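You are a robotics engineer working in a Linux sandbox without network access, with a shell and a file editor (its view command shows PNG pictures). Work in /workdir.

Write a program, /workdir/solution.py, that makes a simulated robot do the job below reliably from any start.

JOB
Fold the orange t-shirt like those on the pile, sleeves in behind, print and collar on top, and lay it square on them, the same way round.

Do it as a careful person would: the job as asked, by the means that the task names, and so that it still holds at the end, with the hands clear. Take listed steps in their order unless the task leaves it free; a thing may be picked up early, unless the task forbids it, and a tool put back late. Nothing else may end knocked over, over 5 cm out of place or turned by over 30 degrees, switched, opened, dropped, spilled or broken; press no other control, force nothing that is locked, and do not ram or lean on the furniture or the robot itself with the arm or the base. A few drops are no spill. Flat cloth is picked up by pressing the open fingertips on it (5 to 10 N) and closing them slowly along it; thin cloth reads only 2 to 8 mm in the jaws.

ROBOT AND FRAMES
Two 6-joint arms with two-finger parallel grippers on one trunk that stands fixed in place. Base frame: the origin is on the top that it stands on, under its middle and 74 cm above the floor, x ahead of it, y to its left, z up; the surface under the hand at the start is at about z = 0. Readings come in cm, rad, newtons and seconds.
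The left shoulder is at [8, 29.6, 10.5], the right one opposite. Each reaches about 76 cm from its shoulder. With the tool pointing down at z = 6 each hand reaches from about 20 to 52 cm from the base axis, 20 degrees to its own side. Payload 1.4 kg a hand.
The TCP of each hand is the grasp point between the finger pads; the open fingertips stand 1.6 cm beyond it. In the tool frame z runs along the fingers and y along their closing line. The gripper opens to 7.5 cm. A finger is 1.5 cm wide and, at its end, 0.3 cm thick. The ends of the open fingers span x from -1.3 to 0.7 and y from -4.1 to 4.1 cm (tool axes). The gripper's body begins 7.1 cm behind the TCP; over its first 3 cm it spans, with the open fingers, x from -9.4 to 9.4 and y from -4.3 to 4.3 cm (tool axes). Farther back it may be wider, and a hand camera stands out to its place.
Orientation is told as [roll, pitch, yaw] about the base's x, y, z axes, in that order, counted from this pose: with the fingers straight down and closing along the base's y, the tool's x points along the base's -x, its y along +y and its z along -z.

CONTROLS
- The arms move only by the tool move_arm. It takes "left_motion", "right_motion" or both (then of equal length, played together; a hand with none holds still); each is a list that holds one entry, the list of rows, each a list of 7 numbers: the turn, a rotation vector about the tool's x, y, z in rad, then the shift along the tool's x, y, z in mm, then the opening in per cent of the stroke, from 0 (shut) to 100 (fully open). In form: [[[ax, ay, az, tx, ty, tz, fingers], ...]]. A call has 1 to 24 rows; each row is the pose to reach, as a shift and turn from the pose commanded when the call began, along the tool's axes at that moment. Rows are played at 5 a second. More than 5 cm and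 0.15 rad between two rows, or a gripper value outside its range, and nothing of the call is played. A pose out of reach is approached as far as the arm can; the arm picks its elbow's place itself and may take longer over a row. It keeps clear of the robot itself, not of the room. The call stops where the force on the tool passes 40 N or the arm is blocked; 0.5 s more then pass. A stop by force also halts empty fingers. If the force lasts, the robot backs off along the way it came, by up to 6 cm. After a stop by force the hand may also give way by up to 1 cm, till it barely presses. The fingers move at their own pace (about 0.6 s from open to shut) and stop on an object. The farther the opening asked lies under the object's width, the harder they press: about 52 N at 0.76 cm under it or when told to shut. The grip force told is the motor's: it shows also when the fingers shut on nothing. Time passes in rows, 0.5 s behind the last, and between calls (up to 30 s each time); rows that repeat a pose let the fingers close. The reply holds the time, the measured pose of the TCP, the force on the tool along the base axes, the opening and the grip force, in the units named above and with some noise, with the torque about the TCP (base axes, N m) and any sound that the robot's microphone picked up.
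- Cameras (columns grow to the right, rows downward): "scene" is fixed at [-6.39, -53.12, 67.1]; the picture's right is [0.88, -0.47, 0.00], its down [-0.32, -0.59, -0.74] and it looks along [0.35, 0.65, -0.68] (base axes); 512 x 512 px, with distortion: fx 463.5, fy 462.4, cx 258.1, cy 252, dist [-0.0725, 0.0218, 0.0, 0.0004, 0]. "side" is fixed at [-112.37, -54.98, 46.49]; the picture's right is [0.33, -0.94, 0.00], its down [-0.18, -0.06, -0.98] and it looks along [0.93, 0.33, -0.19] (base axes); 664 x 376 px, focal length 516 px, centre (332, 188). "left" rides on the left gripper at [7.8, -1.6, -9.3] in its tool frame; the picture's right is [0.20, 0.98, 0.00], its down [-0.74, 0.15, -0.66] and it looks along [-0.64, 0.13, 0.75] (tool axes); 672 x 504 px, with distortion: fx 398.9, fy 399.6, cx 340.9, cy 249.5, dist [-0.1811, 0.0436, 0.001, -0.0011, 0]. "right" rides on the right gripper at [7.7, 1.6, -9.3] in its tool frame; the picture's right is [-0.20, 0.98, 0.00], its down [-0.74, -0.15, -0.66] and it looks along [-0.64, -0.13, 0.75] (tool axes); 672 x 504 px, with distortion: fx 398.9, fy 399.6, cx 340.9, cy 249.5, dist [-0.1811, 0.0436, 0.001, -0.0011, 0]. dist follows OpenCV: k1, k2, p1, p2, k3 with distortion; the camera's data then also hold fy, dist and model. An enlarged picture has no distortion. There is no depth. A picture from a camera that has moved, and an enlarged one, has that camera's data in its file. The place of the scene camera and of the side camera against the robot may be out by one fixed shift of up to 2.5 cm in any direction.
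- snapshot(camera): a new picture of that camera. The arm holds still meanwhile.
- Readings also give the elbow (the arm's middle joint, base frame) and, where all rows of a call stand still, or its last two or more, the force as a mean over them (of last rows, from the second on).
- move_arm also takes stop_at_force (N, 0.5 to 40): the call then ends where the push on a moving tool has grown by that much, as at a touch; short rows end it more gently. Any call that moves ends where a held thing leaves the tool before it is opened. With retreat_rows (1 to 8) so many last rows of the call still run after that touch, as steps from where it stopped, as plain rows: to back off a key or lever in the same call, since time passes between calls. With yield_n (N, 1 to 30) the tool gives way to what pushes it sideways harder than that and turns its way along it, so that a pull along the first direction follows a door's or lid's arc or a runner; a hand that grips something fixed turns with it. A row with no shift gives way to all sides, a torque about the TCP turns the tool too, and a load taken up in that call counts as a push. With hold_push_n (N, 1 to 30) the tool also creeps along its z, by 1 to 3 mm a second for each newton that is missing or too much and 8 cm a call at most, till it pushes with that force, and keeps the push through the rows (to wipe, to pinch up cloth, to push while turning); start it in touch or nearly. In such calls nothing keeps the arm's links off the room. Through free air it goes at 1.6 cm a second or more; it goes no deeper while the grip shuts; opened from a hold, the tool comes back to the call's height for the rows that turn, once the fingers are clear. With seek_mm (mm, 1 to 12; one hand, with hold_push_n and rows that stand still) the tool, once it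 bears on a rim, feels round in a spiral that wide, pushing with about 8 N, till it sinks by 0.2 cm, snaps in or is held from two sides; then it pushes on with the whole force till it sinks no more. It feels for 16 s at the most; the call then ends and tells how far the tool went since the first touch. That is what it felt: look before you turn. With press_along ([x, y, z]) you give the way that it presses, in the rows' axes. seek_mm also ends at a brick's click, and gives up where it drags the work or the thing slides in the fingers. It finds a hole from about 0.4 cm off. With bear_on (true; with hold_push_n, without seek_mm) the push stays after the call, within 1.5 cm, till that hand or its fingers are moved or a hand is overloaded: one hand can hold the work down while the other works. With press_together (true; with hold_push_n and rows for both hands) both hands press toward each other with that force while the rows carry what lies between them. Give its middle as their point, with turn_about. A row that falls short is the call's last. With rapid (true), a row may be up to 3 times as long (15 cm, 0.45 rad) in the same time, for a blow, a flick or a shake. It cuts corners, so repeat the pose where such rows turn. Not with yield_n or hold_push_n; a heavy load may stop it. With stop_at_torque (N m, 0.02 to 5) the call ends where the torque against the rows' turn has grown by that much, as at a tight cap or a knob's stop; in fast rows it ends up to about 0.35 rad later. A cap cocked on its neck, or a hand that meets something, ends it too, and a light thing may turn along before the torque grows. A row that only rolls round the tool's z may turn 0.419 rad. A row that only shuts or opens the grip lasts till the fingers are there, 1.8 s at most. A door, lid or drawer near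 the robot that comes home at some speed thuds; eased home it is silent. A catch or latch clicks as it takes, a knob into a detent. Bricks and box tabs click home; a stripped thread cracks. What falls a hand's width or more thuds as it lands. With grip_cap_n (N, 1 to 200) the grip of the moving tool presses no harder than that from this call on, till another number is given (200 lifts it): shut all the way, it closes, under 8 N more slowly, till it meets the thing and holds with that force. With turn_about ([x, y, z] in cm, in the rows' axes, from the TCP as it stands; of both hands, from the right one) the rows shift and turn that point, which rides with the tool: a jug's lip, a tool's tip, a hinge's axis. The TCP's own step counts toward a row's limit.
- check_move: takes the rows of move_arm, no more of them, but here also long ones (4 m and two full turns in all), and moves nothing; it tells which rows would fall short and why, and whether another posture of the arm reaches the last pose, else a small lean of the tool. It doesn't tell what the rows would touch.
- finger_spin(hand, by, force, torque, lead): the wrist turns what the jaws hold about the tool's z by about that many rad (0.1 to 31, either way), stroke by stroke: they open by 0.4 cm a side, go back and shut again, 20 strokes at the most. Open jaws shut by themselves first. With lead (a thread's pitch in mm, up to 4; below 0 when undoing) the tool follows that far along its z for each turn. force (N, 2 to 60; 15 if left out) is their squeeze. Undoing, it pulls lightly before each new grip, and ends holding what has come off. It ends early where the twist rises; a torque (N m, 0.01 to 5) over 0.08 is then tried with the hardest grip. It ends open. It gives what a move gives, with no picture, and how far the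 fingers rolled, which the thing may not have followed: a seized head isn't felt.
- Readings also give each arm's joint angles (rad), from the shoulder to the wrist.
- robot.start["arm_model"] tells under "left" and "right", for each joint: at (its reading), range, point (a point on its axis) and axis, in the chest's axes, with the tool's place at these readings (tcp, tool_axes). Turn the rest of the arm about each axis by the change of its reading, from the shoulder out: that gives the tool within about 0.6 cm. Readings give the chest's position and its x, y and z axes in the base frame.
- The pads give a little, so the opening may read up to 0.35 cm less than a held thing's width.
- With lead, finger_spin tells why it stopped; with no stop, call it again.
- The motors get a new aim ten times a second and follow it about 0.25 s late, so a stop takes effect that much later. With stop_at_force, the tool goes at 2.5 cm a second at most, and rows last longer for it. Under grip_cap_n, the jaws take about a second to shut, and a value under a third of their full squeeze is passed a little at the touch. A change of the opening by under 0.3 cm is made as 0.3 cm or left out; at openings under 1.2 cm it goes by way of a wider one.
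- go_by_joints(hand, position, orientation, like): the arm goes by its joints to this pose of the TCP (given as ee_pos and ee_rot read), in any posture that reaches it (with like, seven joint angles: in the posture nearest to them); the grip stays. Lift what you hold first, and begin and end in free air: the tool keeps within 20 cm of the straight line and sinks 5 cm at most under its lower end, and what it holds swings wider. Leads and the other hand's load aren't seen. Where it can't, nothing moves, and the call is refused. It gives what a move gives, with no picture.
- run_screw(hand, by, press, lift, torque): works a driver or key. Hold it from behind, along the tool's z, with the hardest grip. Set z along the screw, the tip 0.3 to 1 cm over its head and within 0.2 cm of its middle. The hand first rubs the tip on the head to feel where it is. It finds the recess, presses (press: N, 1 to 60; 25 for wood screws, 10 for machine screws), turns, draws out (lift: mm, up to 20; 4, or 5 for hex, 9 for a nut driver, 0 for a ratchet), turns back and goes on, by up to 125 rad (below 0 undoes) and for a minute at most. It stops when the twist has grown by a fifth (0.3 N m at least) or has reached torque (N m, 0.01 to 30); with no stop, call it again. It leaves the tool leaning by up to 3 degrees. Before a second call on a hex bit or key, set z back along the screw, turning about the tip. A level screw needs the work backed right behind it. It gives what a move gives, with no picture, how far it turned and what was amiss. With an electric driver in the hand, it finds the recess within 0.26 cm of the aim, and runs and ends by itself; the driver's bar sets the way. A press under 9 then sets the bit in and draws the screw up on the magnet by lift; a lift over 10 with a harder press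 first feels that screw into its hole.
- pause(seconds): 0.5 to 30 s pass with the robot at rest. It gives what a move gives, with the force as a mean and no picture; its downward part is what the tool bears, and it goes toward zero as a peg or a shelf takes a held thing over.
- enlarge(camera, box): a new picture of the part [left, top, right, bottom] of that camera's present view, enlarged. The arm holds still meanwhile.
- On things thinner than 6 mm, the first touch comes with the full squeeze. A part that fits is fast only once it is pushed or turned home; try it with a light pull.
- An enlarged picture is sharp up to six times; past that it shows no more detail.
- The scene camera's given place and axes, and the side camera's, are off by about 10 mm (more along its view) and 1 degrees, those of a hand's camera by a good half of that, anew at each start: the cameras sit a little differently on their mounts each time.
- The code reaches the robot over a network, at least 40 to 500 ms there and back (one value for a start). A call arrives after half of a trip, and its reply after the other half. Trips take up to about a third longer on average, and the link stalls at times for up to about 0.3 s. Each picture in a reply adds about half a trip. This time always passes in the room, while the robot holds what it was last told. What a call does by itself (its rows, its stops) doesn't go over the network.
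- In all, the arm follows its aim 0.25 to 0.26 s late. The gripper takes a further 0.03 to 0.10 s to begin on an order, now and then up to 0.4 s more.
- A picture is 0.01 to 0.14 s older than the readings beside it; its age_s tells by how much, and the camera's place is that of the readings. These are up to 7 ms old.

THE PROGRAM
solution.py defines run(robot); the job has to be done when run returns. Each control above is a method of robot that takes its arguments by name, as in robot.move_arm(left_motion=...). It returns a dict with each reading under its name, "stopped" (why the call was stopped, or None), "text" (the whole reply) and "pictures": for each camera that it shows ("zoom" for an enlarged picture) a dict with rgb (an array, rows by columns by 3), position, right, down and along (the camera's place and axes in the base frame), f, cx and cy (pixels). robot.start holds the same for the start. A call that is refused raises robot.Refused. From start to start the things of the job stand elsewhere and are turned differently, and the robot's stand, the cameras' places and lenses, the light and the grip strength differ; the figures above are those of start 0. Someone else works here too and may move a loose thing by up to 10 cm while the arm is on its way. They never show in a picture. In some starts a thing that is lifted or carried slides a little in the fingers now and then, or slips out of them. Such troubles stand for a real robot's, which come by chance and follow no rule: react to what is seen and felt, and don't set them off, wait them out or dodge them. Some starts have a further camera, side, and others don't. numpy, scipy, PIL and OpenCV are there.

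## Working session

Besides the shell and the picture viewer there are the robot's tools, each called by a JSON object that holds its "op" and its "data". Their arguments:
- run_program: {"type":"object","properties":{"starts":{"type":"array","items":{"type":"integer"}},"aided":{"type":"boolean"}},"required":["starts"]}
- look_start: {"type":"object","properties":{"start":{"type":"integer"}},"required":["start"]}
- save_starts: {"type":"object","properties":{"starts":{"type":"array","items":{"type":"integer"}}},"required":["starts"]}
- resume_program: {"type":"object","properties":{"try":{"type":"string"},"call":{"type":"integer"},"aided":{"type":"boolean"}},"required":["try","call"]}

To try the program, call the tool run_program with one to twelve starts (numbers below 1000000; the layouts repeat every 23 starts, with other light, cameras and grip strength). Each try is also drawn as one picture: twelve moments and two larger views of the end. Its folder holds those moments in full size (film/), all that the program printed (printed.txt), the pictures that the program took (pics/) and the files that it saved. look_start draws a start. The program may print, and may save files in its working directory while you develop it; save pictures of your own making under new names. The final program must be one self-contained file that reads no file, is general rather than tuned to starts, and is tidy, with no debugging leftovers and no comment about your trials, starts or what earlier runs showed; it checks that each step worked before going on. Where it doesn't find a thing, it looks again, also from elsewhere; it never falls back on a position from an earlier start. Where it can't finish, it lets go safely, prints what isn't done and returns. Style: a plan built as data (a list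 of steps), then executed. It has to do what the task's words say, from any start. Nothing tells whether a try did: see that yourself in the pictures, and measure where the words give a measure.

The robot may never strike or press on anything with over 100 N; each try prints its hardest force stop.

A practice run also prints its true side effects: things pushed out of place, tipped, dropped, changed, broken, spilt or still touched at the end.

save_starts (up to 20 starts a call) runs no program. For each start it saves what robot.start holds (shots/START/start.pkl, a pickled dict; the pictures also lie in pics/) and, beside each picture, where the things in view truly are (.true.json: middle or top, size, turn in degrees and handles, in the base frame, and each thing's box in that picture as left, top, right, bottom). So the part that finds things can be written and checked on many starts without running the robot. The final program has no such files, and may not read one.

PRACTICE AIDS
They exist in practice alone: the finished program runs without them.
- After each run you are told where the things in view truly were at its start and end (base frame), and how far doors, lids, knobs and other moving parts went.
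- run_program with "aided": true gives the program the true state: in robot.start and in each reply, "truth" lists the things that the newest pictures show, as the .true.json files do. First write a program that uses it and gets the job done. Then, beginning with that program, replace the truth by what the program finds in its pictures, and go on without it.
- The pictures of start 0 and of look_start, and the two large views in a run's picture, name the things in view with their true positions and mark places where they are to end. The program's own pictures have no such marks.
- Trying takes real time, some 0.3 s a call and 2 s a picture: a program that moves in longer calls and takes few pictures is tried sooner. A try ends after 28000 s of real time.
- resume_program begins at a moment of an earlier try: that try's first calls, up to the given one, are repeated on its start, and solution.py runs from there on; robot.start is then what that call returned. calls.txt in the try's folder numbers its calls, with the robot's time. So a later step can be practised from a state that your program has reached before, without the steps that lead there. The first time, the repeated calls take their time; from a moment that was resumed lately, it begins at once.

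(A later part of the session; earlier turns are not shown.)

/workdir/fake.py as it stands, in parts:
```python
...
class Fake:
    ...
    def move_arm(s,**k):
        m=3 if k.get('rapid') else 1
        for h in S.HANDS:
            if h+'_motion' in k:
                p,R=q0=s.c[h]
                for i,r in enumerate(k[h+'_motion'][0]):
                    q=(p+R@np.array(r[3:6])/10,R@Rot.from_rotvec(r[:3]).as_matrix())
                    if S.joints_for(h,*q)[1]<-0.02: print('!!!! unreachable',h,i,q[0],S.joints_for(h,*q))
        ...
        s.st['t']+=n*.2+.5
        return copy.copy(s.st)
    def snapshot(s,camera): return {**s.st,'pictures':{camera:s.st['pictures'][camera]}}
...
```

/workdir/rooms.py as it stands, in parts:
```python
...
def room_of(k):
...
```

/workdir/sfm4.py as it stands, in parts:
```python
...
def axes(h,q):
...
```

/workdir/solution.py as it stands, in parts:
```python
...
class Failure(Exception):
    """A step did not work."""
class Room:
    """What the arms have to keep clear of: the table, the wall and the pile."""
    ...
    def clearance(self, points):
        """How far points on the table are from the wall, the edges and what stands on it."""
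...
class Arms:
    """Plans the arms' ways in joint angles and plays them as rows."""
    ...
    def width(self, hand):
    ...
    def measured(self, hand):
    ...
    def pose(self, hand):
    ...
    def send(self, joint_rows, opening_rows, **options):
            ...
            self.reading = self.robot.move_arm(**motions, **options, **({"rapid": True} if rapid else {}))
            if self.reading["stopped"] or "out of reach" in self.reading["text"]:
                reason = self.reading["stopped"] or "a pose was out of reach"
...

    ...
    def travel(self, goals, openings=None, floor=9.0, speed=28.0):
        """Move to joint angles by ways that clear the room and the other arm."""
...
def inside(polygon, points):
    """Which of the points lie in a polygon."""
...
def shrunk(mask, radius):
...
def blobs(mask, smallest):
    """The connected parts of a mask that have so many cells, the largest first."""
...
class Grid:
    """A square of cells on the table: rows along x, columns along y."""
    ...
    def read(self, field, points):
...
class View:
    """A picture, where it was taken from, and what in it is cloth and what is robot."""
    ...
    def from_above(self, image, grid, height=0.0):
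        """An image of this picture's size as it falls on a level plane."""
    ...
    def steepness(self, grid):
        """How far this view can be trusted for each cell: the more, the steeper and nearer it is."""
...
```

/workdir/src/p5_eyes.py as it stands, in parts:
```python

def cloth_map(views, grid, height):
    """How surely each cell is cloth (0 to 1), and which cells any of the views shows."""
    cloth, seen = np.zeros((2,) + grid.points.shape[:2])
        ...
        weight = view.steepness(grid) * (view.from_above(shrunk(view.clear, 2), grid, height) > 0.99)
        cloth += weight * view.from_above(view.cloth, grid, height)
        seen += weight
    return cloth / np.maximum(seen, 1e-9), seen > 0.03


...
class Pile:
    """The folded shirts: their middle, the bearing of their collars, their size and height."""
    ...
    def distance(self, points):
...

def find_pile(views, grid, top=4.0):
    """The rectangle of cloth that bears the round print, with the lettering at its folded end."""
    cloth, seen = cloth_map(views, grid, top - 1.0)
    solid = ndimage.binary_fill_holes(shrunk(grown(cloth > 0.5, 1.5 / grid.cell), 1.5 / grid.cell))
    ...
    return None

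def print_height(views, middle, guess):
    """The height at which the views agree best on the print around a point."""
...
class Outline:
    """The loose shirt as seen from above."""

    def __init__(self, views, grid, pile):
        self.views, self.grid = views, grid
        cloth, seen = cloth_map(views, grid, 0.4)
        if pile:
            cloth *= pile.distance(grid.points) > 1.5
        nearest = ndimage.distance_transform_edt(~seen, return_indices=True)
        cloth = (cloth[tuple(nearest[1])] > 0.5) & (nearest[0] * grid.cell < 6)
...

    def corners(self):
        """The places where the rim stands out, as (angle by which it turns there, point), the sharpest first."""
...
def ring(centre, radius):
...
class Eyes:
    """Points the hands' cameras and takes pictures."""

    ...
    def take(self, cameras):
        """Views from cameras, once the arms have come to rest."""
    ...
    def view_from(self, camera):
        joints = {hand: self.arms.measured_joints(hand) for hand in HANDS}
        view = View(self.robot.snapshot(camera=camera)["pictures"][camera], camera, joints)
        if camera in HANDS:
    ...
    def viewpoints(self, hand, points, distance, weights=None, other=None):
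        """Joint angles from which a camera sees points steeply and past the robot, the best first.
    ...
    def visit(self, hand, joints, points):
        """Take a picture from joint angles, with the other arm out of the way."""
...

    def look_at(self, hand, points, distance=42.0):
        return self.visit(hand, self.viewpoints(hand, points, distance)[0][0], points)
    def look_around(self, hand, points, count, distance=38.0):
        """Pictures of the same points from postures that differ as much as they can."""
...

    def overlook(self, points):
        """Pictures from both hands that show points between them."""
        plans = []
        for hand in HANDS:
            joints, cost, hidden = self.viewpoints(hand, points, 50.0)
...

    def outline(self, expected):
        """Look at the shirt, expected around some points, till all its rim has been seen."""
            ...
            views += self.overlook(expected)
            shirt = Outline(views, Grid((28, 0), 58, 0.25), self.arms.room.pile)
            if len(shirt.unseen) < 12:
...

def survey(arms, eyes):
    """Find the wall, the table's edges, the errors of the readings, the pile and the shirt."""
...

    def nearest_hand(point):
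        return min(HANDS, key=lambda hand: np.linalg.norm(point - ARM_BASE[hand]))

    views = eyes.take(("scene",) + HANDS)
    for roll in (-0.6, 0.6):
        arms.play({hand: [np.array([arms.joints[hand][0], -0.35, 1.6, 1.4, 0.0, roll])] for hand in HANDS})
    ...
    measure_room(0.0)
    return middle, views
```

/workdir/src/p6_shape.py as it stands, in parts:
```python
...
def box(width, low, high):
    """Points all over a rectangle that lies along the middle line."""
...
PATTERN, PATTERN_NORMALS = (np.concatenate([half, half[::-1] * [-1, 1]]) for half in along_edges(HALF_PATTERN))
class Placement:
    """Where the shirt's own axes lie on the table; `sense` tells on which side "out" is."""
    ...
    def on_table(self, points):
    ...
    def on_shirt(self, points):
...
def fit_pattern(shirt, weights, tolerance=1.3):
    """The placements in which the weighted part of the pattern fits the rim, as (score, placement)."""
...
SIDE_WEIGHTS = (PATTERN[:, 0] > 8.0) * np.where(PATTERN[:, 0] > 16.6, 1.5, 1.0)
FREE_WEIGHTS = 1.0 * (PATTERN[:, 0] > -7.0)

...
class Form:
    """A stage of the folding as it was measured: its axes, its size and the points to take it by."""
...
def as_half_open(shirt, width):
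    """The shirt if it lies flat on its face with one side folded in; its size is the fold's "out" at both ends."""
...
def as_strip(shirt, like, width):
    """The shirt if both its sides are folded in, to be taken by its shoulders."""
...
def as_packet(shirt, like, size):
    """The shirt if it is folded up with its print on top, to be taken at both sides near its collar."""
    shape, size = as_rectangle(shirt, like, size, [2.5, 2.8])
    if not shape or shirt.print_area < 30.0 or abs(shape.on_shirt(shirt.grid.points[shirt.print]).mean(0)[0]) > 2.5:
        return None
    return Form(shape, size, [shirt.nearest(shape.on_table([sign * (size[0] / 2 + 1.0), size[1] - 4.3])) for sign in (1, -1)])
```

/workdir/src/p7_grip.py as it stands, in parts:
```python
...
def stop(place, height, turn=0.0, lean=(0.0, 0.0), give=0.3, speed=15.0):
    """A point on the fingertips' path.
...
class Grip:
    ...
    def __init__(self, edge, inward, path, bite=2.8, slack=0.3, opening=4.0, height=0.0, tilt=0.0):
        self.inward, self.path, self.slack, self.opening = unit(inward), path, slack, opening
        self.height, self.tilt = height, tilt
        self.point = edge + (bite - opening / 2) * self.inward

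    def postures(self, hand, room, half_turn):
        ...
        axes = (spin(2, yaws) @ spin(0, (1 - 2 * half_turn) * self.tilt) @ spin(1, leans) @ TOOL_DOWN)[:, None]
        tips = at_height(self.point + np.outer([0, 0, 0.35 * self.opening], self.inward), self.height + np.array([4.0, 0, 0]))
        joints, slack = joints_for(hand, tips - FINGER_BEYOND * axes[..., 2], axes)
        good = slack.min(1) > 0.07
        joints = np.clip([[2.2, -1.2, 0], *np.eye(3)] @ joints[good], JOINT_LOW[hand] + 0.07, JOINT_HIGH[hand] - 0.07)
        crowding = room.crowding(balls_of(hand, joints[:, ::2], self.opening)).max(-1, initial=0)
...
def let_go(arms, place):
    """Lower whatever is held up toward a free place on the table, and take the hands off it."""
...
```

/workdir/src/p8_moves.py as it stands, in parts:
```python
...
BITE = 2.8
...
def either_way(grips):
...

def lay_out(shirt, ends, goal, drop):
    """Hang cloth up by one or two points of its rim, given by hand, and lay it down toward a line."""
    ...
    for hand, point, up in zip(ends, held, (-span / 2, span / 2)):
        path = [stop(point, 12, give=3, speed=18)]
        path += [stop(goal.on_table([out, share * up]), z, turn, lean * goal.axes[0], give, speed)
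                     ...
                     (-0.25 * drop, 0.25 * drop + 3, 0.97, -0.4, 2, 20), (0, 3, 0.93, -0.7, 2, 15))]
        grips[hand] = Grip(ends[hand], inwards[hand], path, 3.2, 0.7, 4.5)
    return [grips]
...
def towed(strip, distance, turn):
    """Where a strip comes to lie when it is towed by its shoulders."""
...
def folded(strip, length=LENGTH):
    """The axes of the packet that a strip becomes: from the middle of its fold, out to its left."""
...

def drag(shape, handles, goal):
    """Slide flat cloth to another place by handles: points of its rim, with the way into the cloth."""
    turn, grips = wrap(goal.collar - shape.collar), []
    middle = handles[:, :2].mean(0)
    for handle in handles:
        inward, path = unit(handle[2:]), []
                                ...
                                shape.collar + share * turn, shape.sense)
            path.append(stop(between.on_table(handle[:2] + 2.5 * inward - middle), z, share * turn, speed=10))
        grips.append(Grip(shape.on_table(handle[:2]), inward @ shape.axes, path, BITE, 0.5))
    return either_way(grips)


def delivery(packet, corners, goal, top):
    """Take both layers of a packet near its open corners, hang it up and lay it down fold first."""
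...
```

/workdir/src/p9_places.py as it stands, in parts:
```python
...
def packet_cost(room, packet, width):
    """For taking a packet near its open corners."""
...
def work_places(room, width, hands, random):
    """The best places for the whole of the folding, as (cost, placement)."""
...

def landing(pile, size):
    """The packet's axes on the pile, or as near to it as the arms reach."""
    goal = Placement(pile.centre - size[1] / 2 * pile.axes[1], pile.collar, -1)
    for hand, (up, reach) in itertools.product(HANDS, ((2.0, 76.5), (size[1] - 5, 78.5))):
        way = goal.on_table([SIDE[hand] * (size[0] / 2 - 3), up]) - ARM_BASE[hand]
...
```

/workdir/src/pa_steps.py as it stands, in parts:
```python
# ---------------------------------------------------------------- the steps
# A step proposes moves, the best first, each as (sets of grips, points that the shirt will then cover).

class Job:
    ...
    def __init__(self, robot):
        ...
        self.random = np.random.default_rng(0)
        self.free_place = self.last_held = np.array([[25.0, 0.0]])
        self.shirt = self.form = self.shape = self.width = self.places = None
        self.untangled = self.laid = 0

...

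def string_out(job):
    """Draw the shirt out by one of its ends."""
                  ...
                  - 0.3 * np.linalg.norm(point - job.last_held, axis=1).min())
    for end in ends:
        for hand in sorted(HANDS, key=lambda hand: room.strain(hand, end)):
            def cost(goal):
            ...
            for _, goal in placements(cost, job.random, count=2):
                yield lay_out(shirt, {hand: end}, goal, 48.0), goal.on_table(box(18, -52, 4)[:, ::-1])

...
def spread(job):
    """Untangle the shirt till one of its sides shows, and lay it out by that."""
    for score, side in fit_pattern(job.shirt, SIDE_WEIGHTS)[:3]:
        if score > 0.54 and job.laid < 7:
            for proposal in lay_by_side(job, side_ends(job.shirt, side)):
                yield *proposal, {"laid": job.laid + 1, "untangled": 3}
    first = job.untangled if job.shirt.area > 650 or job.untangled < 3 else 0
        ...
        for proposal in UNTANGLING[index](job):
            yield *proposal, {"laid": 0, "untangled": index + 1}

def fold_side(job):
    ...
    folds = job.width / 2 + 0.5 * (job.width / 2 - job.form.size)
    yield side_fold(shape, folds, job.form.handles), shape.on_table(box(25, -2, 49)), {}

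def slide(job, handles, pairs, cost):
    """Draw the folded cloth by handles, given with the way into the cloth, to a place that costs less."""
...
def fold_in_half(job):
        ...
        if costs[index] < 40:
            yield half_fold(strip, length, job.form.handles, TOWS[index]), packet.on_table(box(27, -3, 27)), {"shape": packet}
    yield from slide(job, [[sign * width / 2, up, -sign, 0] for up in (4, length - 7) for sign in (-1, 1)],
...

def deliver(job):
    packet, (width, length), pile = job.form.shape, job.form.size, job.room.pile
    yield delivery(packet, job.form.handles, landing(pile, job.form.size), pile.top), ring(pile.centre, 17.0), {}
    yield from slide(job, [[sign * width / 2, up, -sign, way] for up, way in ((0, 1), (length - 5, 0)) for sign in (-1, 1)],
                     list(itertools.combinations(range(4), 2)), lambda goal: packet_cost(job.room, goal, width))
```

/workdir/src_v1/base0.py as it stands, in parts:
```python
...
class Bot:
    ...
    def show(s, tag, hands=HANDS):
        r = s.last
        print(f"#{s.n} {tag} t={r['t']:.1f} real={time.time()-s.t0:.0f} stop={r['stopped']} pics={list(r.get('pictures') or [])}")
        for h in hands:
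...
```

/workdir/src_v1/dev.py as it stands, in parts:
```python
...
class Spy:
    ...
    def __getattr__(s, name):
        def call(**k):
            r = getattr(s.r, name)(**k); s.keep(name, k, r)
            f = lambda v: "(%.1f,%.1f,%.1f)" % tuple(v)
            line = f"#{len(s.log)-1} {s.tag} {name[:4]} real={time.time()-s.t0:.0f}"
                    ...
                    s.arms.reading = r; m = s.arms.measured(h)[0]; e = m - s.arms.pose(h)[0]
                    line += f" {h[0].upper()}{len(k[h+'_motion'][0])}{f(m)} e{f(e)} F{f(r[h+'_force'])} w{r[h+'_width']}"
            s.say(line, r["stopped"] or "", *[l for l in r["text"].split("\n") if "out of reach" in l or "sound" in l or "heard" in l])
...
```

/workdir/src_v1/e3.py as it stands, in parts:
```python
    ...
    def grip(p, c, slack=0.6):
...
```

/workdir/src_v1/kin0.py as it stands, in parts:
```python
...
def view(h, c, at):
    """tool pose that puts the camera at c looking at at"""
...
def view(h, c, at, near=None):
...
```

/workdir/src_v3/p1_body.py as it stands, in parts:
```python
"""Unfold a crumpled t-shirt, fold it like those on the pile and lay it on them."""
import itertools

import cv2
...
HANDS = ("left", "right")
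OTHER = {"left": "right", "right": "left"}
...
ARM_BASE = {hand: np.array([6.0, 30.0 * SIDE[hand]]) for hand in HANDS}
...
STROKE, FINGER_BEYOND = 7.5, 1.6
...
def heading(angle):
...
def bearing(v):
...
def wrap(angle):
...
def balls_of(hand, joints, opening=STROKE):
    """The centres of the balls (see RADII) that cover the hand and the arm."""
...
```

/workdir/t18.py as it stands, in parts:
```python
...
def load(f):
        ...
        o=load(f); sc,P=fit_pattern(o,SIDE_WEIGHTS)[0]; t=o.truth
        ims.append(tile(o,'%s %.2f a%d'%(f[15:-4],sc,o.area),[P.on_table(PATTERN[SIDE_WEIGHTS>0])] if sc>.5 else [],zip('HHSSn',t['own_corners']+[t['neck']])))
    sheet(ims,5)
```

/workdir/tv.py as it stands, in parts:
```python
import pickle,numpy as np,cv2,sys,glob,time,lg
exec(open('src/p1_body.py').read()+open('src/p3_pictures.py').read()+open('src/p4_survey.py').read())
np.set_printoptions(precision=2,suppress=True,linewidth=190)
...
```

View /workdir/v/m.png

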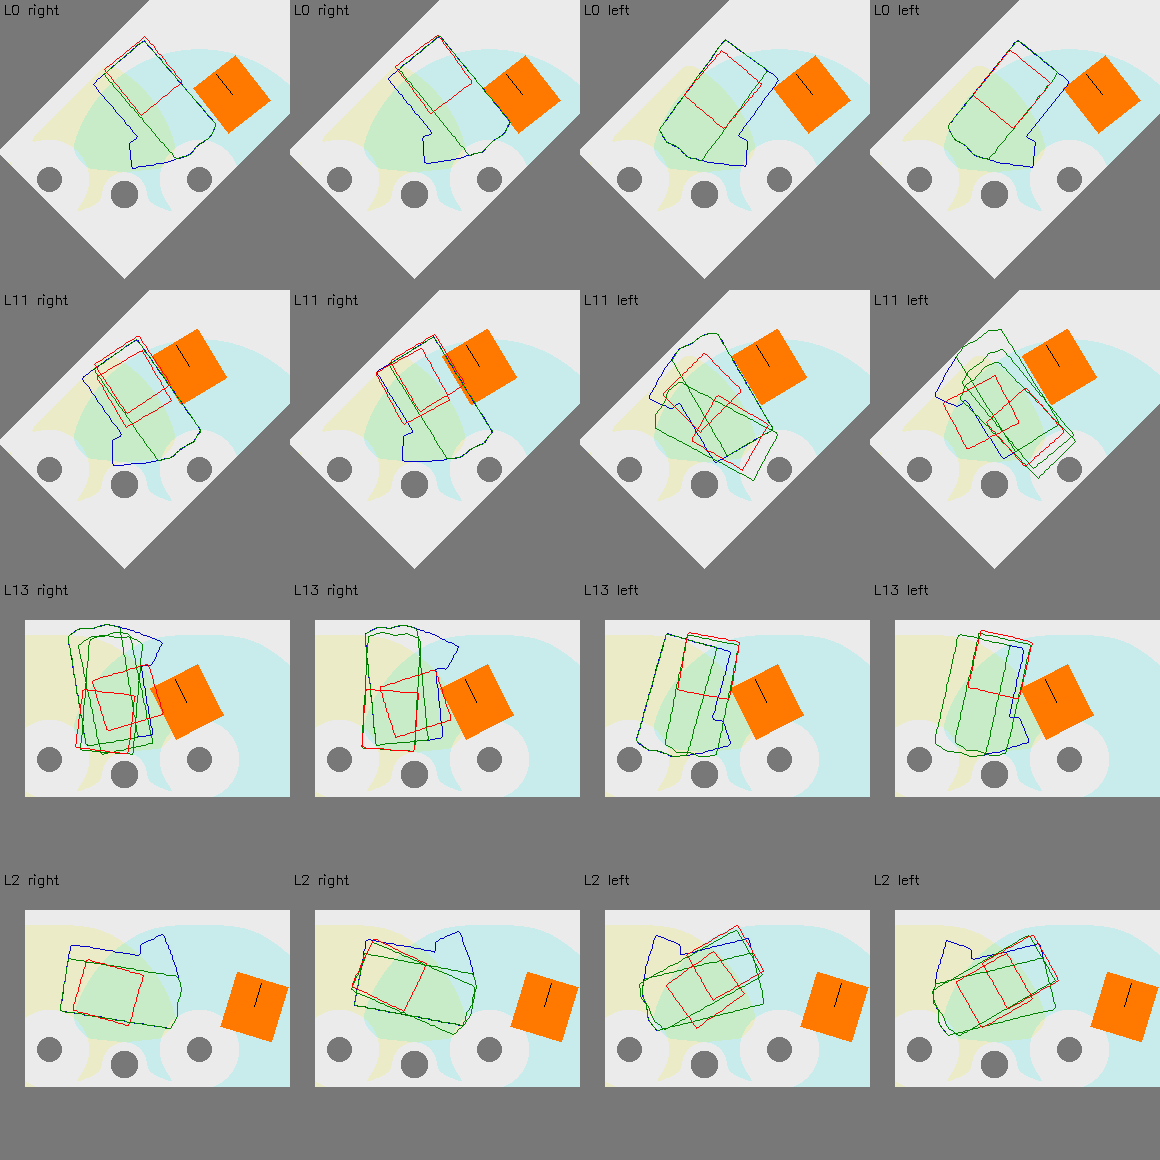

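```bash
cd /workdir; python3 - <<'EOF'
def sub(f,a,b):
    s=open(f).read(); assert a in s,(f,a); open(f,'w').write(s.replace(a,b))
f='src/p5_eyes.py'
sub(f,'''def cloth_map(views, grid, height):
    """How surely each cell is cloth (0 to 1), and which cells any of the views shows."""''','''def cloth_map(views, grid, height, pile=None):
    """How surely each cell is cloth (0 to 1), leaving out a pile, and which cells any of the views shows."""''')
sub(f,'''        cloth += weight * view.from_above(view.cloth, grid, height)
        seen += weight
''','''        share = view.from_above(view.cloth, grid, height)
        if pile:
            passing = grid.points + (view.place[:2] - grid.points) * (pile.top - height) / (view.place[2] - height)
            beside = pile.distance(grid.points) > 1.2
            weight, share = weight * ~(beside & (share > 0.5) & (pile.distance(passing) < 1.2)), share * beside
        cloth += weight * share
        seen += weight
''')
sub(f,'''def find_pile(views, grid, top=4.0):''','''def find_pile(views, grid, top=4.0, other=None):''')
sub(f,"cloth, seen = cloth_map(views, grid, top - 1.0)","cloth, seen = cloth_map(views, grid, top - 1.0, other)")
sub(f,'''    def __init__(self, views, grid, pile):
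        self.views, self.grid = views, grid
        cloth, seen = cloth_map(views, grid, 0.4)
        if pile:
            cloth *= pile.distance(grid.points) > 1.5
''','''    def __init__(self, views, grid, pile, height=0.4):
        self.views, self.grid, self.height = views, grid, height
        cloth, seen = cloth_map(views, grid, height, pile)
''')
sub(f,'''    def corners(self):''','''    def emblem(self):
        """The middle of the round print on folded cloth, if it shows."""
        parts = blobs(shrunk(self.print, 1.0 / self.grid.cell), 12 / self.grid.cell ** 2)
        if not parts:
            return None
        middle = self.grid.points[parts[0]].mean(0)
        grid = Grid(middle, 8.0, 0.2)
        cloth, _ = cloth_map(self.views, grid, print_height(self.views, middle, self.height + 1.5))
        white = ndimage.gaussian_filter((1 - cloth) * (self.grid.read(self.depth, grid.points) > 1.0), 2.0 / grid.cell)
        return grid.points[white > 0.9 * white.max()].mean(0)

    def corners(self):''')
sub(f,'''    def outline(self, expected):''','''    def outline(self, expected, height=0.4):''')
sub(f,"shirt = Outline(views, Grid((28, 0), 58, 0.25), self.arms.room.pile)","shirt = Outline(views, Grid((28, 0), 58, 0.25), self.arms.room.pile, height)")
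s=open(f).read()
a=s.index('    def look_at('); b=s.index('    def overlook(')
s=s[:a]+'''    def look_around(self, hand, points, count, distance=38.0, variety=2.0):
        """Pictures of the same points from postures that differ from each other."""
        joints, cost, _ = self.viewpoints(hand, points, distance)
        chosen = [joints[0]]
        while len(chosen) < count + 4:
            apart = np.linalg.norm((joints[:, None] - chosen) * [1, 1.5, 1.5, 1, 1.5, 0.8], axis=-1).min(1)
            chosen.append(joints[(cost - np.minimum(apart, variety) + 9 * (apart == 0)).argmin()])
        views, chosen, spare = [], chosen[:count], chosen[count:]
        while chosen:
            chosen.sort(key=lambda posture: -np.linalg.norm(posture - self.arms.joints[hand]))
            try:
                views.append(self.visit(hand, chosen.pop(), points))
            except Failure:
                if not spare:
                    raise
                chosen.append(spare.pop(0))
        return views

'''+s[b:]
a=s.index('        plans = []\n        for hand in HANDS:'); b=s.index('    def outline(')
s=s[:a]+'''        def plan(hand, chance):
            joints, cost, hidden = self.viewpoints(hand, points, 50.0)
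            apart = np.linalg.norm(balls_of(hand, joints)[..., :2] - ARM_BASE[OTHER[hand]], axis=-1).min(1)
            first = (cost - 0.03 * apart + chance * self.arms.random.random(len(cost))).argmin()
            second, more, _ = self.viewpoints(OTHER[hand], points, 50.0, 0.15 + hidden[first], joints[first])
            return cost[first] + more[0], {hand: joints[first], OTHER[hand]: second[0]}

        for chance in (0.0, 3.0, 10.0):
            with contextlib.suppress(Failure):
                self.arms.travel(min((plan(hand, chance) for hand in HANDS), key=lambda plan: plan[0])[1],
                                 dict.fromkeys(HANDS, STROKE))
                return self.take(HANDS)
        raise Failure("the cameras cannot be brought over the table")

'''+s[b:]
s=s.replace('''    def nearest_hand(point):
        return min(HANDS, key=lambda hand: np.linalg.norm(point - ARM_BASE[hand]))

''','')
s=s.replace('''def survey(arms, eyes):''','''def nearest_hand(point):
    return min(HANDS, key=lambda hand: np.linalg.norm(point - ARM_BASE[hand]))


def survey(arms, eyes):''').replace('    return middle, views\n','    return middle\n')
open(f,'w').write(s)
sub('src/p1_body.py','import itertools\n','import collections\nimport contextlib\nimport itertools\n')
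f='src/p7_grip.py'
sub(f,"        good = slack.min(1) > 0.07\n","""        good = (slack.min(1) > 0.07) & (self.height > 1.0 or room.clearance(self.point - self.opening / 2 * self.inward) > 1.0)
""")
sub(f,"np.outer([0, 0, 0.35 * self.opening], self.inward)","np.outer([0, 0, self.advance], self.inward)")
sub(f,"        self.height, self.tilt = height, tilt\n","        self.height, self.tilt, self.advance = height, tilt, 0.35 * opening * (height < 1.0)\n")
f='src/p8_moves.py'
sub(f,"def drag(shape, handles, goal):","def drag(shape, handles, goal, height=0.0):")
sub(f,"- middle), z, share * turn, speed=10))","- middle), height + z, share * turn, speed=10))")
sub(f,"path, BITE, 0.5))\n    return either_way(grips)\n\n\ndef delivery","path, bite, 0.5, bite + 1.2, height))\n    return either_way(grips)\n\n\ndef delivery")
sub(f,"    middle = handles[:, :2].mean(0)\n","    middle, bite = handles[:, :2].mean(0), 4.2 if height else BITE\n")
sub(f,"handle[:2] + 2.5 * inward - middle","handle[:2] + (1.5 if height else 2.2) * inward - middle")
sub(f,"def lay_out(shirt, ends, goal, drop):","def lay_out(shirt, ends, goal, drop, height=0.0):")
sub(f,"path = [stop(point, 12, give=3, speed=18)]","path = [stop(point, 12 + 6 * height, give=3, speed=18)]")
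sub(f,"path, 3.2, 0.7, 4.5)","path, 3.2, 0.7, 4.5, height)")
f='src/p6_shape.py'
sub(f,'''    if not shape or shirt.print_area < 30.0 or abs(shape.on_shirt(shirt.grid.points[shirt.print]).mean(0)[0]) > 2.5:
''','''    emblem = shirt.emblem()
    if not shape or emblem is None or (np.abs(shape.on_shirt(emblem) - [0, 0.3 * size[1]]) > [2.5, 4.0]).any():
''')
open(f,'a').write('''

def as_stacked(stack, pile, packet, emblem):
    """The packet, known by its size and its emblem's place, if the outline of the pile shows it lying there.

    Its handles are its corners."""
    seen, rim = stack.emblem(), stack.rim[::4]
    if seen is None:
        return None

    def misfits(pose):
        top = Pile(pose[:2], pose[2], packet, pile.top)
        return np.r_[np.minimum(top.distance(rim), pile.distance(rim)) * 0.25,
                     pose[:2] + emblem @ top.axes - seen, 4.0 * (pose[2] - pile.collar)]

    fit = optimize.least_squares(misfits, [*(seen - emblem @ pile.axes), pile.collar], loss="soft_l1", f_scale=0.4)
    if np.abs(fit.fun[:-3]).max() > 0.25 * 3.5 or np.linalg.norm(fit.fun[-3:-1]) > 3.0:
        return None
    shape = Placement(fit.x[:2] - packet[1] / 2 * heading(fit.x[2]), fit.x[2], -1)
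    return Form(shape, packet, shape.on_table(CORNERS * packet))
''')
sub(f,"FREE_WEIGHTS =","CORNERS = np.array([[-0.5, 0.0], [0.5, 0.0], [0.5, 1.0], [-0.5, 1.0]])\nFREE_WEIGHTS =")
f='src/p9_places.py'
sub(f,'''def landing(pile, size):
    """The packet's axes on the pile, or as near to it as the arms reach."""
    goal = Placement(pile.centre - size[1] / 2 * pile.axes[1], pile.collar, -1)
''','''def square_on(pile, size):
    return Placement(pile.centre - size[1] / 2 * pile.axes[1], pile.collar, -1)


def landing(pile, size):
    """The packet's axes on the pile, or as near to it as both arms reach."""
    goal = square_on(pile, size)
''')
f='src/pa_steps.py'
s=open(f).read()
a=s.index('# A step proposes'); b=s.index('def string_out')
s=s[:a]+'''# A step proposes moves, the best first. Each is given as its sets of grips, the points that the
# shirt should cover after it, and what is known of the job once it has been made.

class Job:
    """The robot, and what is known of the room and the shirt."""

    def __init__(self, robot):
        self.room = Room()
        self.arms = Arms(robot, self.room)
        self.eyes = Eyes(robot, self.arms)
        self.random = np.random.default_rng(0)
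        self.free_place, self.last_held = np.array([25.0, 0.0]), np.array([[25.0, 0.0]])
        self.shirt = self.form = self.shape = self.width = self.places = self.packet = None
        self.untangled, self.laid, self.height = 0, 0, 0.4

    def explore(self):
        middle = survey(self.arms, self.eyes)
        self.width = self.room.pile.size[0] + 0.5
        self.places = {hands: work_places(self.room, self.width, hands, self.random) for hands in (HANDS, HANDS[::-1])}
        self.look(ring(middle, 16.0))

    def views_of_pile(self):
        pile = self.room.pile
        return self.eyes.look_around(nearest_hand(pile.centre), ring(pile.centre, 19.0), 3, 46.0, 0.7)

    def look(self, expected):
        """See how the shirt lies: where it is expected, else anywhere on the table, else on the pile."""
        for points in () if self.packet else (expected, ring(self.free_place, 36.0)):
            with contextlib.suppress(Failure):
                self.shirt = self.eyes.outline(points, self.height)
                return
        pile = self.room.pile
        self.shirt = Outline(self.views_of_pile(), Grid(pile.centre, 32, 0.25), None, pile.top + 0.5)

    def attempt(self, proposals):
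        """Make the first move that is possible and look at the outcome; tell whether there was one."""
        for options, covered, known in proposals:
            move = possible(self.room, options)
            if move:
                break
        else:
            return False
        try:
            perform(self.arms, move)
            self.last_held = np.array([grip.path[-1][:2] for grip in move.grips.values()])
            vars(self).update(known)
        except Failure as failure:
            print(f"A move had to be broken off: {failure}.")
            with contextlib.suppress(Failure):
                let_go(self.arms, self.free_place)
            covered = self.shirt.rim[::25]
        self.look(covered)
        return True


'''+s[b:]
s=s.replace('''    for end in ends:
        for hand in sorted(''','''    height = room.pile.top if shirt.height > room.pile.top else 0.0
    for end in shirt.centre + 2.0 * job.random.normal(size=(3, 2)) if height else ends:
        for hand in sorted(''').replace("{hand: end}, goal, 48.0)","{hand: end}, goal, 48.0, height)")
s=s.replace('''    for score, side in fit_pattern(job.shirt, SIDE_WEIGHTS)[:3]:
''','''    loose = {"packet": None, "height": 0.4}
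    for score, side in fit_pattern(job.shirt, SIDE_WEIGHTS)[:3]:
''').replace('{"laid": job.laid + 1, "untangled": 3}','{"laid": job.laid + 1, "untangled": 3, **loose}').replace('{"laid": 0, "untangled": index + 1}','{"laid": 0, "untangled": index + 1, **loose}')
s=s.replace('shape.on_table(box(25, -2, 49)), {}','shape.on_table(box(25, -2, 49)), {"laid": 0, "untangled": 0}')
s=s.replace('{"shape": packet}','{"shape": packet, "height": 1.3}')
s=s[:s.index('def deliver(job)')]+'''def deliver(job):
    packet, size, pile = job.form.shape, job.form.size, job.room.pile
    beside = Pile(packet.on_table([0, size[1] / 2]), packet.collar, size, 2.0)
    pile = job.room.pile = find_pile(job.views_of_pile(), Grid(pile.centre, 28, 0.25), pile.top, beside) or pile
    yield (delivery(packet, job.form.handles, landing(pile, size), pile.top), None,
           {"packet": (size, packet.on_shirt(job.shirt.emblem()) * [-1, 1] - [0, size[1] / 2])})
    yield from slide(job, [[sign * size[0] / 2, up, -sign, way] for up, way in ((0, 1), (size[1] - 5, 0)) for sign in (-1, 1)],
                     list(itertools.combinations(range(4), 2)), lambda goal: packet_cost(job.room, goal, size[0]))


def square_up(job):
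    """Pull the packet by the one point of its rim that brings all its corners nearest to the pile's."""
    packet, size, pile = job.form.shape, job.form.size, job.room.pile
    goal, middle, gyration = square_on(pile, size), np.array([0, size[1] / 2]), 0.4 * size.mean()
    wanted = np.r_[goal.on_table(middle) - packet.on_table(middle), gyration * wrap(goal.collar - packet.collar)]
    pulls = []
    for out, up, *inward in NUDGE_HANDLES:
        handle = size * [out, up]
        lever = (handle - middle) @ packet.axes / gyration
        effect = np.array([[1, 0], [0, 1], [-lever[1], lever[0]]])
        ways = heading(bearing(-np.array(inward) @ packet.axes) + np.array([-0.6, 0.6])).T
        shares, left_over = optimize.nnls(effect @ ways, wanted)
        pulls.append((left_over, np.r_[handle, inward], effect @ ways @ shares))
    for left_over, handle, motion in sorted(pulls, key=lambda pull: pull[0]):
        if left_over < 0.8 * np.linalg.norm(wanted):
            collar = packet.collar + motion[2] / gyration
            moved = Placement(packet.on_table(middle) + motion[:2] - middle[1] * heading(collar), collar, packet.sense)
            yield drag(packet, handle[None], moved, pile.top), None, {}


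NUDGE_HANDLES = [(sign * out, up, -sign * across, along) for sign in (-1, 1) for out, up, across, along in (
    (0.0, 0.0, 0, 1), (0.25, 0.0, 0, 1), (0.48, 0.02, 1, 1), (0.5, 0.3, 1, 0), (0.5, 0.5, 1, 0), (0.5, 0.8, 1, -0.3))]


def is_half_open(job):
    return as_half_open(job.shirt, job.width)


def is_strip(job):
    return as_strip(job.shirt, job.shape, job.width)


def is_packet(job):
    return None if job.shirt.height > job.room.pile.top else as_packet(job.shirt, job.shape, job.room.pile.size + [0.7, 1.5])


def is_stacked(job):
    return as_stacked(job.shirt, job.room.pile, *job.packet) if job.packet else None


def is_square(job):
    corners = square_on(job.room.pile, job.form.size).on_table(CORNERS * job.form.size)
    return job.form if is_stacked(job) and np.abs((is_stacked(job).handles - corners) @ job.room.pile.axes.T).max() < 1.8 else None
'''
open(f,'w').write(s)
open('src/pb_plan.py','w').write('''

# ---------------------------------------------------------------- the plan

Step = collections.namedtuple("Step", "name propose check tries")
PLAN = [
    Step("spread the shirt on its face and fold one side in", spread, is_half_open, 40),
    Step("fold its other side in", fold_side, is_strip, 4),
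    Step("fold its collar over onto its hem", fold_in_half, is_packet, 6),
    Step("lay it on the pile", deliver, is_stacked, 6),
    Step("set it square on the pile", square_up, is_square, 4),
]
MOST_MOVES = 60


def execute(job, plan):
    """Work through the plan, yielding how many of its steps are done.

    After each move the shirt is looked at, and the work goes on from the last step whose outcome holds."""
    done = tries = 0
    for _ in range(MOST_MOVES):
        before = done
        if tries < plan[done].tries and job.attempt(plan[done].propose(job)):
            while done < len(plan) and holds(job, plan[done]):
                done += 1
            while 0 < done <= before and not holds(job, plan[done - 1]):
                done -= 1
        elif 0 < done < len(plan) - 1:
            done, job.laid = 0, 99
        else:
            raise Failure("no move is left to try")
        tries = tries + 1 if done == before else 0
        yield done
        if done == len(plan):
            return
    raise Failure("too many moves did not work")


def holds(job, step):
    form = step.check(job)
    if form:
        job.form, job.shape = form, form.shape
    return bool(form)


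def run(robot):
    job, done = Job(robot), 0
    try:
        job.explore()
        for done in execute(job, PLAN):
            pass
        print("The shirt is folded and lies square on the pile.")
    except (Failure, robot.Refused) as failure:
        with contextlib.suppress(Failure, robot.Refused):
            let_go(job.arms, job.free_place)
        print(f"Stopped, as {failure}. Not done: {'; '.join(step.name for step in PLAN[done:])}.")
''')
EOF
cat > src/dev2.py <<'EOF'


# ---- development only
import os, pickle, time, traceback, re, sys
np.set_printoptions(precision=1, suppress=True, linewidth=200)
class Spy:
    def __init__(s, robot):
        s.r = robot; s.start = robot.start; s.Refused = robot.Refused; s.n = -1; s.t0 = time.time(); s.f = open("dev.txt", "w", buffering=1); s.g = open("brief.txt", "w", buffering=1); s.tag = ""
        s.truth = None; s.piles = []; s.t = 0; s.keep("start", {}, robot.start); s.looks = 0; s.begin = s.t
    def keep(s, name, k, r):
        r2 = dict(r); r2["pictures"] = {c: {**p, "rgb": None} for c, p in (r.get("pictures") or {}).items()}
        for c, p in (r.get("pictures") or {}).items():
            if name in ("start", "snapshot", "enlarge"): r2["pictures"][c]["png"] = cv2.imencode(".png", np.ascontiguousarray(p["rgb"]), [cv2.IMWRITE_PNG_COMPRESSION, 1])[1]
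        if "arms" in vars(s): r2["state"] = {n: dict(getattr(s.arms, n)) for n in ("command", "joints", "lead", "bias", "opening")}
        with open("log.pkl", "ab") as f: pickle.dump((name, k, r2, s.tag), f)
        s.n += 1; s.t = r.get("t", s.t)
        if name == "pause": s.pause_at = s.n
        T = r.get("truth") or []
        for t in T:
            if "neck" in t: s.truth = t
        if [t for t in T if "yaw" in t]: s.piles = [t for t in T if "yaw" in t]
    def say(s, *a): print(*a, file=s.f); print(*a, file=s.g)
    def __getattr__(s, name):
        def call(**k):
            r = getattr(s.r, name)(**k); s.keep(name, k, r)
            f = lambda v: "(%.1f,%.1f,%.1f)" % tuple(v)
            line = f"#{s.n} {s.tag} {name[:4]} real={time.time()-s.t0:.0f}"
            if "t" in r: line += f" t={r['t']:.1f}"
            for h in HANDS:
                if h + "_motion" in k:
                    s.arms.reading = r; m = s.arms.measured(h)[0]; e = m - s.arms.pose(h)[0]
                    line += f" {h[0].upper()}{len(k[h+'_motion'][0])}{f(m)} e{f(e)} F{f(r[h+'_force'])} w{r[h+'_width']}"
            odd = [l for l in r["text"].split("\n") if "out of reach" in l or "sound" in l or "heard" in l]
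            if odd or r["stopped"]: s.say(line, r["stopped"] or "", *odd)
            else: print(line, file=s.f)
            return r
        return call
def draw(shirt, name, marks=(), lines=(), text=""):
    g = Grid(shirt.centre, *((20, 0.1) if shirt.height > 1 else (36, 0.18))); acc = 0; ws = 1e-12; height = shirt.height + 0.5
    for v in shirt.views:
        w = (v.steepness(g) ** 6 * (v.from_above(v.clear, g, height) > 0.99))[..., None]; acc = acc + w * v.from_above(v.rgb, g, height); ws = ws + w
    im = np.ascontiguousarray((acc / ws)[::-1, ::-1, ::-1].astype(np.uint8)); n = len(im) - 1
    px = lambda p: (n - ((np.asarray(p)[..., :2] - g.corner) / g.cell)[..., ::-1]).round().astype(np.int32)
    for p in px(shirt.rim[::6]): cv2.circle(im, tuple(map(int, p)), 0, (0, 255, 255), -1)
    for l in lines: cv2.polylines(im, [px(l)], True, (255, 255, 0), 1)
    for t, p in marks: cv2.circle(im, tuple(map(int, px(p))), 2, (255, 0, 0), -1); cv2.putText(im, t, tuple(map(int, px(p) + 3)), 0, 0.5, (255, 0, 0), 1 + t.isupper())
    cv2.putText(im, text, (3, n - 6), 0, 0.6, (0, 255, 0), 2)
    cv2.imwrite(name, im)
class Enough(Exception): pass
LIMIT, REAL, BASE, SNAP = 9999, 3000, None, True
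KEEP = ("free_place", "last_held", "form", "shape", "width", "places", "packet", "untangled", "laid", "height")
_run, _Job, _possible, _holds, _pinch, _release = run, Job, possible, holds, pinch, release
def picture(job, marks=(), text=""):
    r = SPY; t = r.truth; p = job.room.pile
    draw(job.shirt, "top%02d.png" % (r.looks - 1), list(marks) + (list(zip("hhssn", t["own_corners"] + [t["neck"]])) if t else []),
         [square_on(p, p.size).on_table(CORNERS * p.size)] + ([job.form.handles] if job.packet and len(job.form.handles) == 4 else []), text)
class Job(_Job):
    def __init__(s, robot):
        global JOB
        JOB = s; now = robot.start
        if BASE: old = pickle.load(open("/workdir/runs/%s/state%02d.pkl" % BASE, "rb")); robot.start = old["start"]
        super().__init__(robot); robot.arms = s.arms
        if BASE:
            s.old = old; s.arms.reading = now; vars(s.arms).update(old["arms"]); s.eyes.mount_error = old["mount"]
            s.room.walls, s.room.edges = old["walls"]; s.room.pile = Pile(*old["pile"]); vars(s).update(thaw(old["job"]))
    def explore(s):
        SPY.tag = "survey"
        if BASE:
            views = [View.__new__(View) for _ in s.old["views"]]
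            for v, o in zip(views, s.old["views"]): vars(v).update(o)
            h = s.old["height"]; p = s.room.pile; SPY.looks = 1
            s.shirt = Outline(views, Grid(p.centre, 32, 0.25), None, h) if h > p.top else Outline(views, Grid((28, 0), 58, 0.25), p, h)
            return
        super().explore(); room = s.room
        SPY.say("SURVEY", [(round(np.degrees(bearing(n))), float(o)) for n, o in room.walls + room.edges], *["%s %.0f %s %d %d" % (h[1], p[0][0], p[0][1].origin, np.degrees(p[0][1].collar), p[0][1].sense) for h, p in s.places.items()])
    def look(s, expected):
        r = SPY; r.tag = "look%d" % r.looks; super().look(expected); r.tag = "work"; t = r.truth; p = s.room.pile; o = s.shirt
        r.say("LOOK %d @%d t=%.0f real=%.0f cpu=%.0f area %.0f print %.0f views %d" % (r.looks, r.pause_at, r.t, time.time() - r.t0, time.process_time(), o.area, o.print_area, len(o.views)))
        if p is not getattr(s, "told", None):
            s.told = p; r.say("   pile", p.centre, "%.1f" % (np.degrees(p.collar) - 90), p.size, "%.1f" % p.top, "true", *[(q["centre"][:2], q["yaw"]) for q in r.piles])
        if s.packet and t and r.piles:
            q = r.piles[0]; ax = heading(np.radians(q["yaw"] + np.array([0, 90]))); L = lambda v: (np.array(v)[..., :2] - q["centre"][:2]) @ ax.T
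            r.say("   TRUE corners", *L(t["corners"]), "neck", L(t["neck"]), "top", t["top_z"], "piles", *[(q["centre"][:2], q["yaw"]) for q in r.piles])
        start = dict(r.start); start["pictures"] = {c: {**q, "rgb": None} for c, q in start["pictures"].items()}
        pickle.dump({"start": start, "arms": {n: getattr(s.arms, n) for n in ("command", "joints", "lead", "bias", "opening", "misread")}, "mount": s.eyes.mount_error, "walls": (s.room.walls, s.room.edges),
                     "pile": (p.centre, p.collar, p.size, p.top), "job": freeze({k: getattr(s, k) for k in KEEP}), "height": o.height, "truth": t, "piles": r.piles, "call": r.pause_at,
                     "views": [{k: x for k, x in vars(v).items() if k not in ("green", "warmth")} for v in o.views]}, open("state%02d.pkl" % r.looks, "wb"))
        r.looks += 1; picture(s)
    def attempt(s, proposals):
        if SPY.t - SPY.begin > LIMIT or time.time() - SPY.t0 > REAL: raise Enough()
        s.misses = 0; made = super().attempt(proposals)
        if not made: SPY.say("   NO MOVE after", s.misses)
        return made
def freeze(x):
    if isinstance(x, Placement): return ("P", x.origin, x.collar, x.sense)
    if isinstance(x, Form): return ("F", freeze(x.shape), x.size, x.handles)
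    if isinstance(x, dict): return {k: freeze(v) for k, v in x.items()}
    return type(x)(freeze(v) for v in x) if isinstance(x, (list, tuple)) else x
def thaw(x):
    if isinstance(x, tuple) and isinstance(x[0], str): return (Placement if x[0] == "P" else Form)(*thaw(x[1:]))
    if isinstance(x, dict): return {k: thaw(v) for k, v in x.items()}
    return type(x)(thaw(v) for v in x) if isinstance(x, (list, tuple)) else x
class Named(list): pass
def named(f):
    def g(*a, **k):
        o = Named(f(*a, **k)); o.name = f.__name__ + "/" + sys._getframe(1).f_code.co_name
        o.info = " ".join("%s %d %d" % (x.origin, np.degrees(x.collar), x.sense) if isinstance(x, Placement) else str(x) for x in a if isinstance(x, (Placement, tuple, float))); return o
    return g
for _n in "lay_out side_lay side_fold half_fold drag delivery".split(): globals()[_n] = named(globals()[_n])
def possible(room, options):
    m = _possible(room, options)
    if not m or sys._getframe(1).f_code.co_name != "attempt": JOB.misses = getattr(JOB, "misses", 0) + 1; return m
    SPY.say("  >", options.name, options.info, "cost %.1f after %d" % (m.cost, JOB.misses), *[h[0].upper() + str(g.point) for h, g in m.grips.items()])
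    picture(JOB, [(h[0].upper(), g.point) for h, g in m.grips.items()], options.name); JOB.doing = options.name
    return m
def holds(job, step):
    ok = _holds(job, step)
    if ok: f = job.form; SPY.say("   ok", step.check.__name__, f.shape.origin, "%.0f" % np.degrees(f.shape.collar), f.size); picture(job, text=step.check.__name__)
    return ok
def snap(*cams):
    for c in cams:
        if SNAP: SPY.snapshot(camera=c)
def pinch(arms, move):
    _pinch(arms, move); SPY.say("   widths", *[arms.width(h) for h in move.grips])
    if JOB.doing[:4] in ("half", "deli") or JOB.packet: snap(*move.grips)
def release(arms, hands):
    if JOB.doing[:4] in ("half", "deli"): snap(*hands)
    _release(arms, hands)
def run(robot):
    global SPY, print
    SPY = Spy(robot); _p = print
    def print(*a, **k):
        if "file" in k: _p(*a, **k)
        else: SPY.say("  !!", *a)
    try: _run(SPY)
    except Enough: SPY.say("ENOUGH")
    except Exception: SPY.say(traceback.format_exc())
EOF
cat > dry2.py <<'EOF'
# whole-program dry run with a kinematic robot and scripted shapes:  dry2.py layout seed
import os,sys; os.makedirs('/tmp/dry/%s'%sys.argv[1],exist_ok=True); os.chdir('/tmp/dry/%s'%sys.argv[1]); os.system('rm -f *')
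import fake,solution as S,numpy as np,pickle,time,rooms
from solution import Placement,heading,PATTERN,inside
k=int(sys.argv[1]); rng=np.random.default_rng(int(sys.argv[2])); rb=fake.Fake(k); R=rooms.room_of(k); W=21.3
def cached(n,place):
    o=pickle.load(open('/workdir/cache/009_start%s.pkl'%n,'rb')); return place(o['rim'][::5])
c=np.array(rb.start['truth'][0]['centre'][:2]); st={'poly':cached('2_look0',lambda r:r-r.mean(0)+c),'gear':None,'P':None}
def noisy(P,s=1.0):
    c=P.on_table([0,15]); a=P.collar+s*0.05*rng.normal(); return Placement(c+s*1.2*rng.normal(size=2)-15*heading(a),a,P.sense)
def cm(views,grid,h,pile=None):
    m=inside(st['poly'],grid.points)
    if h>4: m|=R.pile.distance(grid.points)<0
    if st['gear'] is not None: m&=np.linalg.norm(grid.points-st['gear'],axis=-1)>4
    return 1.0*m,np.ones(m.shape,bool)
S.cloth_map=cm; S.print_height=lambda v,m,g:g; S.find_pile=lambda *a:None
def survey(arms,eyes): vars(arms.room).update(vars(R)); R.pile.size=np.array([20.8,22.2]); return c
S.survey=survey
STRIP=np.clip(PATTERN,[-W/2,-9],[W/2,99]); PACK=S.CORNERS*[W,23.7]; last={}
for n in "lay_out side_lay side_fold half_fold drag delivery".split():
    def g(*a,f=getattr(S,n),n=n): last.update(n=n,a=a); o=f(*a); o.name=n+'/'+sys._getframe(1).f_code.co_name; return o
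    setattr(S,n,g)
perform=S.perform
def perf(arms,move):
    perform(arms,move); n,a=last['n'],last['a']; gear=None; P=st['P']; sh=st.get('sh')
    if n=='lay_out':
        P=noisy(a[2]); f=rng.choice([-1,1])
        if len(a[1])==1: sh=cached('2_look1',lambda r:(r-r.mean(0))[:,::-1]-[24,0])
        elif a[3]==24: sh=np.maximum(Placement((0,0),np.radians(105.7),1).on_table(PATTERN-[20,18]),[-30,-99])
        else: sh=cached(rng.choice(['2_look3','27_look3','48_look3','71_look3']),lambda r:(r-[r[:,0].min()+2,r[:,1].mean()])*[-1,f])
    if n=='side_lay': P=noisy(a[2]); sh=np.minimum(PATTERN,[W/2,99]); st['up']=not st.get('up',rng.random()<.5); gear=[-3,25] if st['up'] else None
    if n=='side_fold': sh=STRIP
    if n=='half_fold': P=noisy(S.folded(S.towed(P,*a[3])),.7); sh=PACK
    if n=='drag': P=noisy(a[2],.4)
    if n=='delivery': P=noisy(a[2],1.5)
    if sh is PACK: gear=[0,7.5]
    st.update(P=P,sh=sh,poly=P.on_table(sh),gear=None if gear is None else P.on_table(gear))
S.perform=perf
t=time.time(); S.run(rb); print(open('brief.txt').read() if len(sys.argv)>3 else 'L%d '%k+' '.join(l.split()[1].split('/')[l.split()[1].startswith('lay_out')]+':'+l.split('after ')[1].split()[0] if l.startswith('  >') else l.strip() for l in open('brief.txt') if not l.startswith(('LOOK','   ok','   wid','   pile','SURV','   TRUE'))),round(time.time()-t))
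EOF
sed -i 's/return copy.copy(s.st)/return copy.copy(s.st)/' fake.py; ./build.sh src/dev2.py; OMP_NUM_THREADS=1 python3 dry2.py 0 0 v
```

```text
LOOK 0 @2 t=3 real=2 cpu=2 area 348 print 0 views 2
   pile [ 40. -43.] -52.0 [20.8 22.2] 4.1 true ([40.2, -42.7], -52.0) ([40.2, -43.0], -54.0)
SURVEY [(45, 48.0), (135, 22.0), (-135, 22.0)] right 8 [55.2 -1. ] -142 -1 left 11 [ 59.1 -17.5] 142 1
  > lay_out/string_out [27.3 21.4] -173 1 48.0 0.0 cost 0.9 after 0 L[ 12.1 -23.9]
   widths 0.3
LOOK 1 @17 t=25 real=3 cpu=3 area 495 print 0 views 2
  > lay_out/string_out [28.3 19.6] -160 1 48.0 0.0 cost 0.3 after 0 R[ 32.1 -24.6]
  !! A move had to be broken off: there is no clear way for the arm.
LOOK 2 @21 t=26 real=4 cpu=4 area 495 print 0 views 2
  > lay_out/string_out [28.3 19.4] -168 1 48.0 0.0 cost 0.3 after 0 R[ 32.1 -24.6]
  !! A move had to be broken off: there is no clear way for the arm.
LOOK 3 @25 t=27 real=5 cpu=6 area 495 print 0 views 2
  > lay_out/string_out [28.  19.1] 11 -1 48.0 0.0 cost 0.3 after 0 R[ 32.1 -24.6]
   widths 0.3
LOOK 4 @40 t=49 real=7 cpu=7 area 494 print 0 views 2
  > lay_out/stretch [ 15.  -12.5] -71 1 29.0 cost 0.5 after 0 L[28.8 21.3] R[ 37.1 -25.3]
   widths 0.3 0.3
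LOOK 5 @53 t=66 real=8 cpu=8 area 685 print 0 views 2
  > side_lay/lay_by_side [ 59.1 -17.5] 142 1 21.3 cost 1.1 after 4 R[ 31.8 -28. ] L[26.3  5.1]
   widths 0.3 0.3
LOOK 6 @67 t=88 real=10 cpu=10 area 1330 print 50 views 2
  > side_lay/lay_by_side [ 59.1 -17.5] 142 1 21.3 cost 1.7 after 4 R[ 45.9 -29.5] L[ 12.7 -16.1]
   widths 0.3 0.3
LOOK 7 @80 t=112 real=12 cpu=12 area 1329 print 0 views 2
   ok is_half_open [ 58.1 -18.3] 140 [10.4 10.5]
  > side_fold/fold_side [ 58.1 -18.3] 140 1 cost 0.8 after 0 R[ 47.8 -30.2] L[ 14.5 -15.6]
   widths 0.3 0.3
LOOK 8 @93 t=128 real=13 cpu=14 area 984 print 0 views 2
   ok is_strip [ 58.3 -18. ] 141 [21.2 46.2]
  > half_fold/fold_in_half [ 58.3 -18. ] 141 1 46.20645357044688 (11, 0) cost 1.1 after 0 R[17.4  2.3] L[30.3 18.1]
   widths 0.3 0.3
LOOK 9 @111 t=148 real=15 cpu=15 area 504 print 50 views 2
   ok is_packet [31.5  4.9] 320 [21.2 23.7]
  > delivery/deliver [31.5  4.9] 319 -1 [ 30.7 -50.3] 38 -1 4.1 cost 1.6 after 0 L[52.3  0. ] R[ 40.3 -14.5]
   widths 0.3 0.3
LOOK 10 @145 t=180 real=16 cpu=17 area 538 print 50 views 3
   TRUE corners [-25.3  -1.5] [-41.7  10.8] [-53.5   7.8] [-46.1 -10.2] neck [-52.    6.6] top 8.0 piles ([40.2, -42.7], -52.0) ([40.2, -43.0], -54.0)
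   ok is_stacked [ 30.8 -48.1] 35 [21.2 23.7]
  > drag/square_up [ 30.8 -48.1] 35 -1 [ 30.6 -50.3] 38 -1 4.1 cost 0.0 after 0 R[ 35.1 -51.5]
   widths 0.3
LOOK 11 @163 t=194 real=17 cpu=18 area 505 print 50 views 3
   TRUE corners [-25.3  -1.5] [-41.7  10.8] [-53.5   7.8] [-46.1 -10.2] neck [-52.    6.6] top 8.0 piles ([40.2, -42.7], -52.0) ([40.2, -43.0], -54.0)
   ok is_square [ 30.8 -48.1] 35 [21.2 23.7]
  !! The shirt is folded and lies square on the pile.
 17
```

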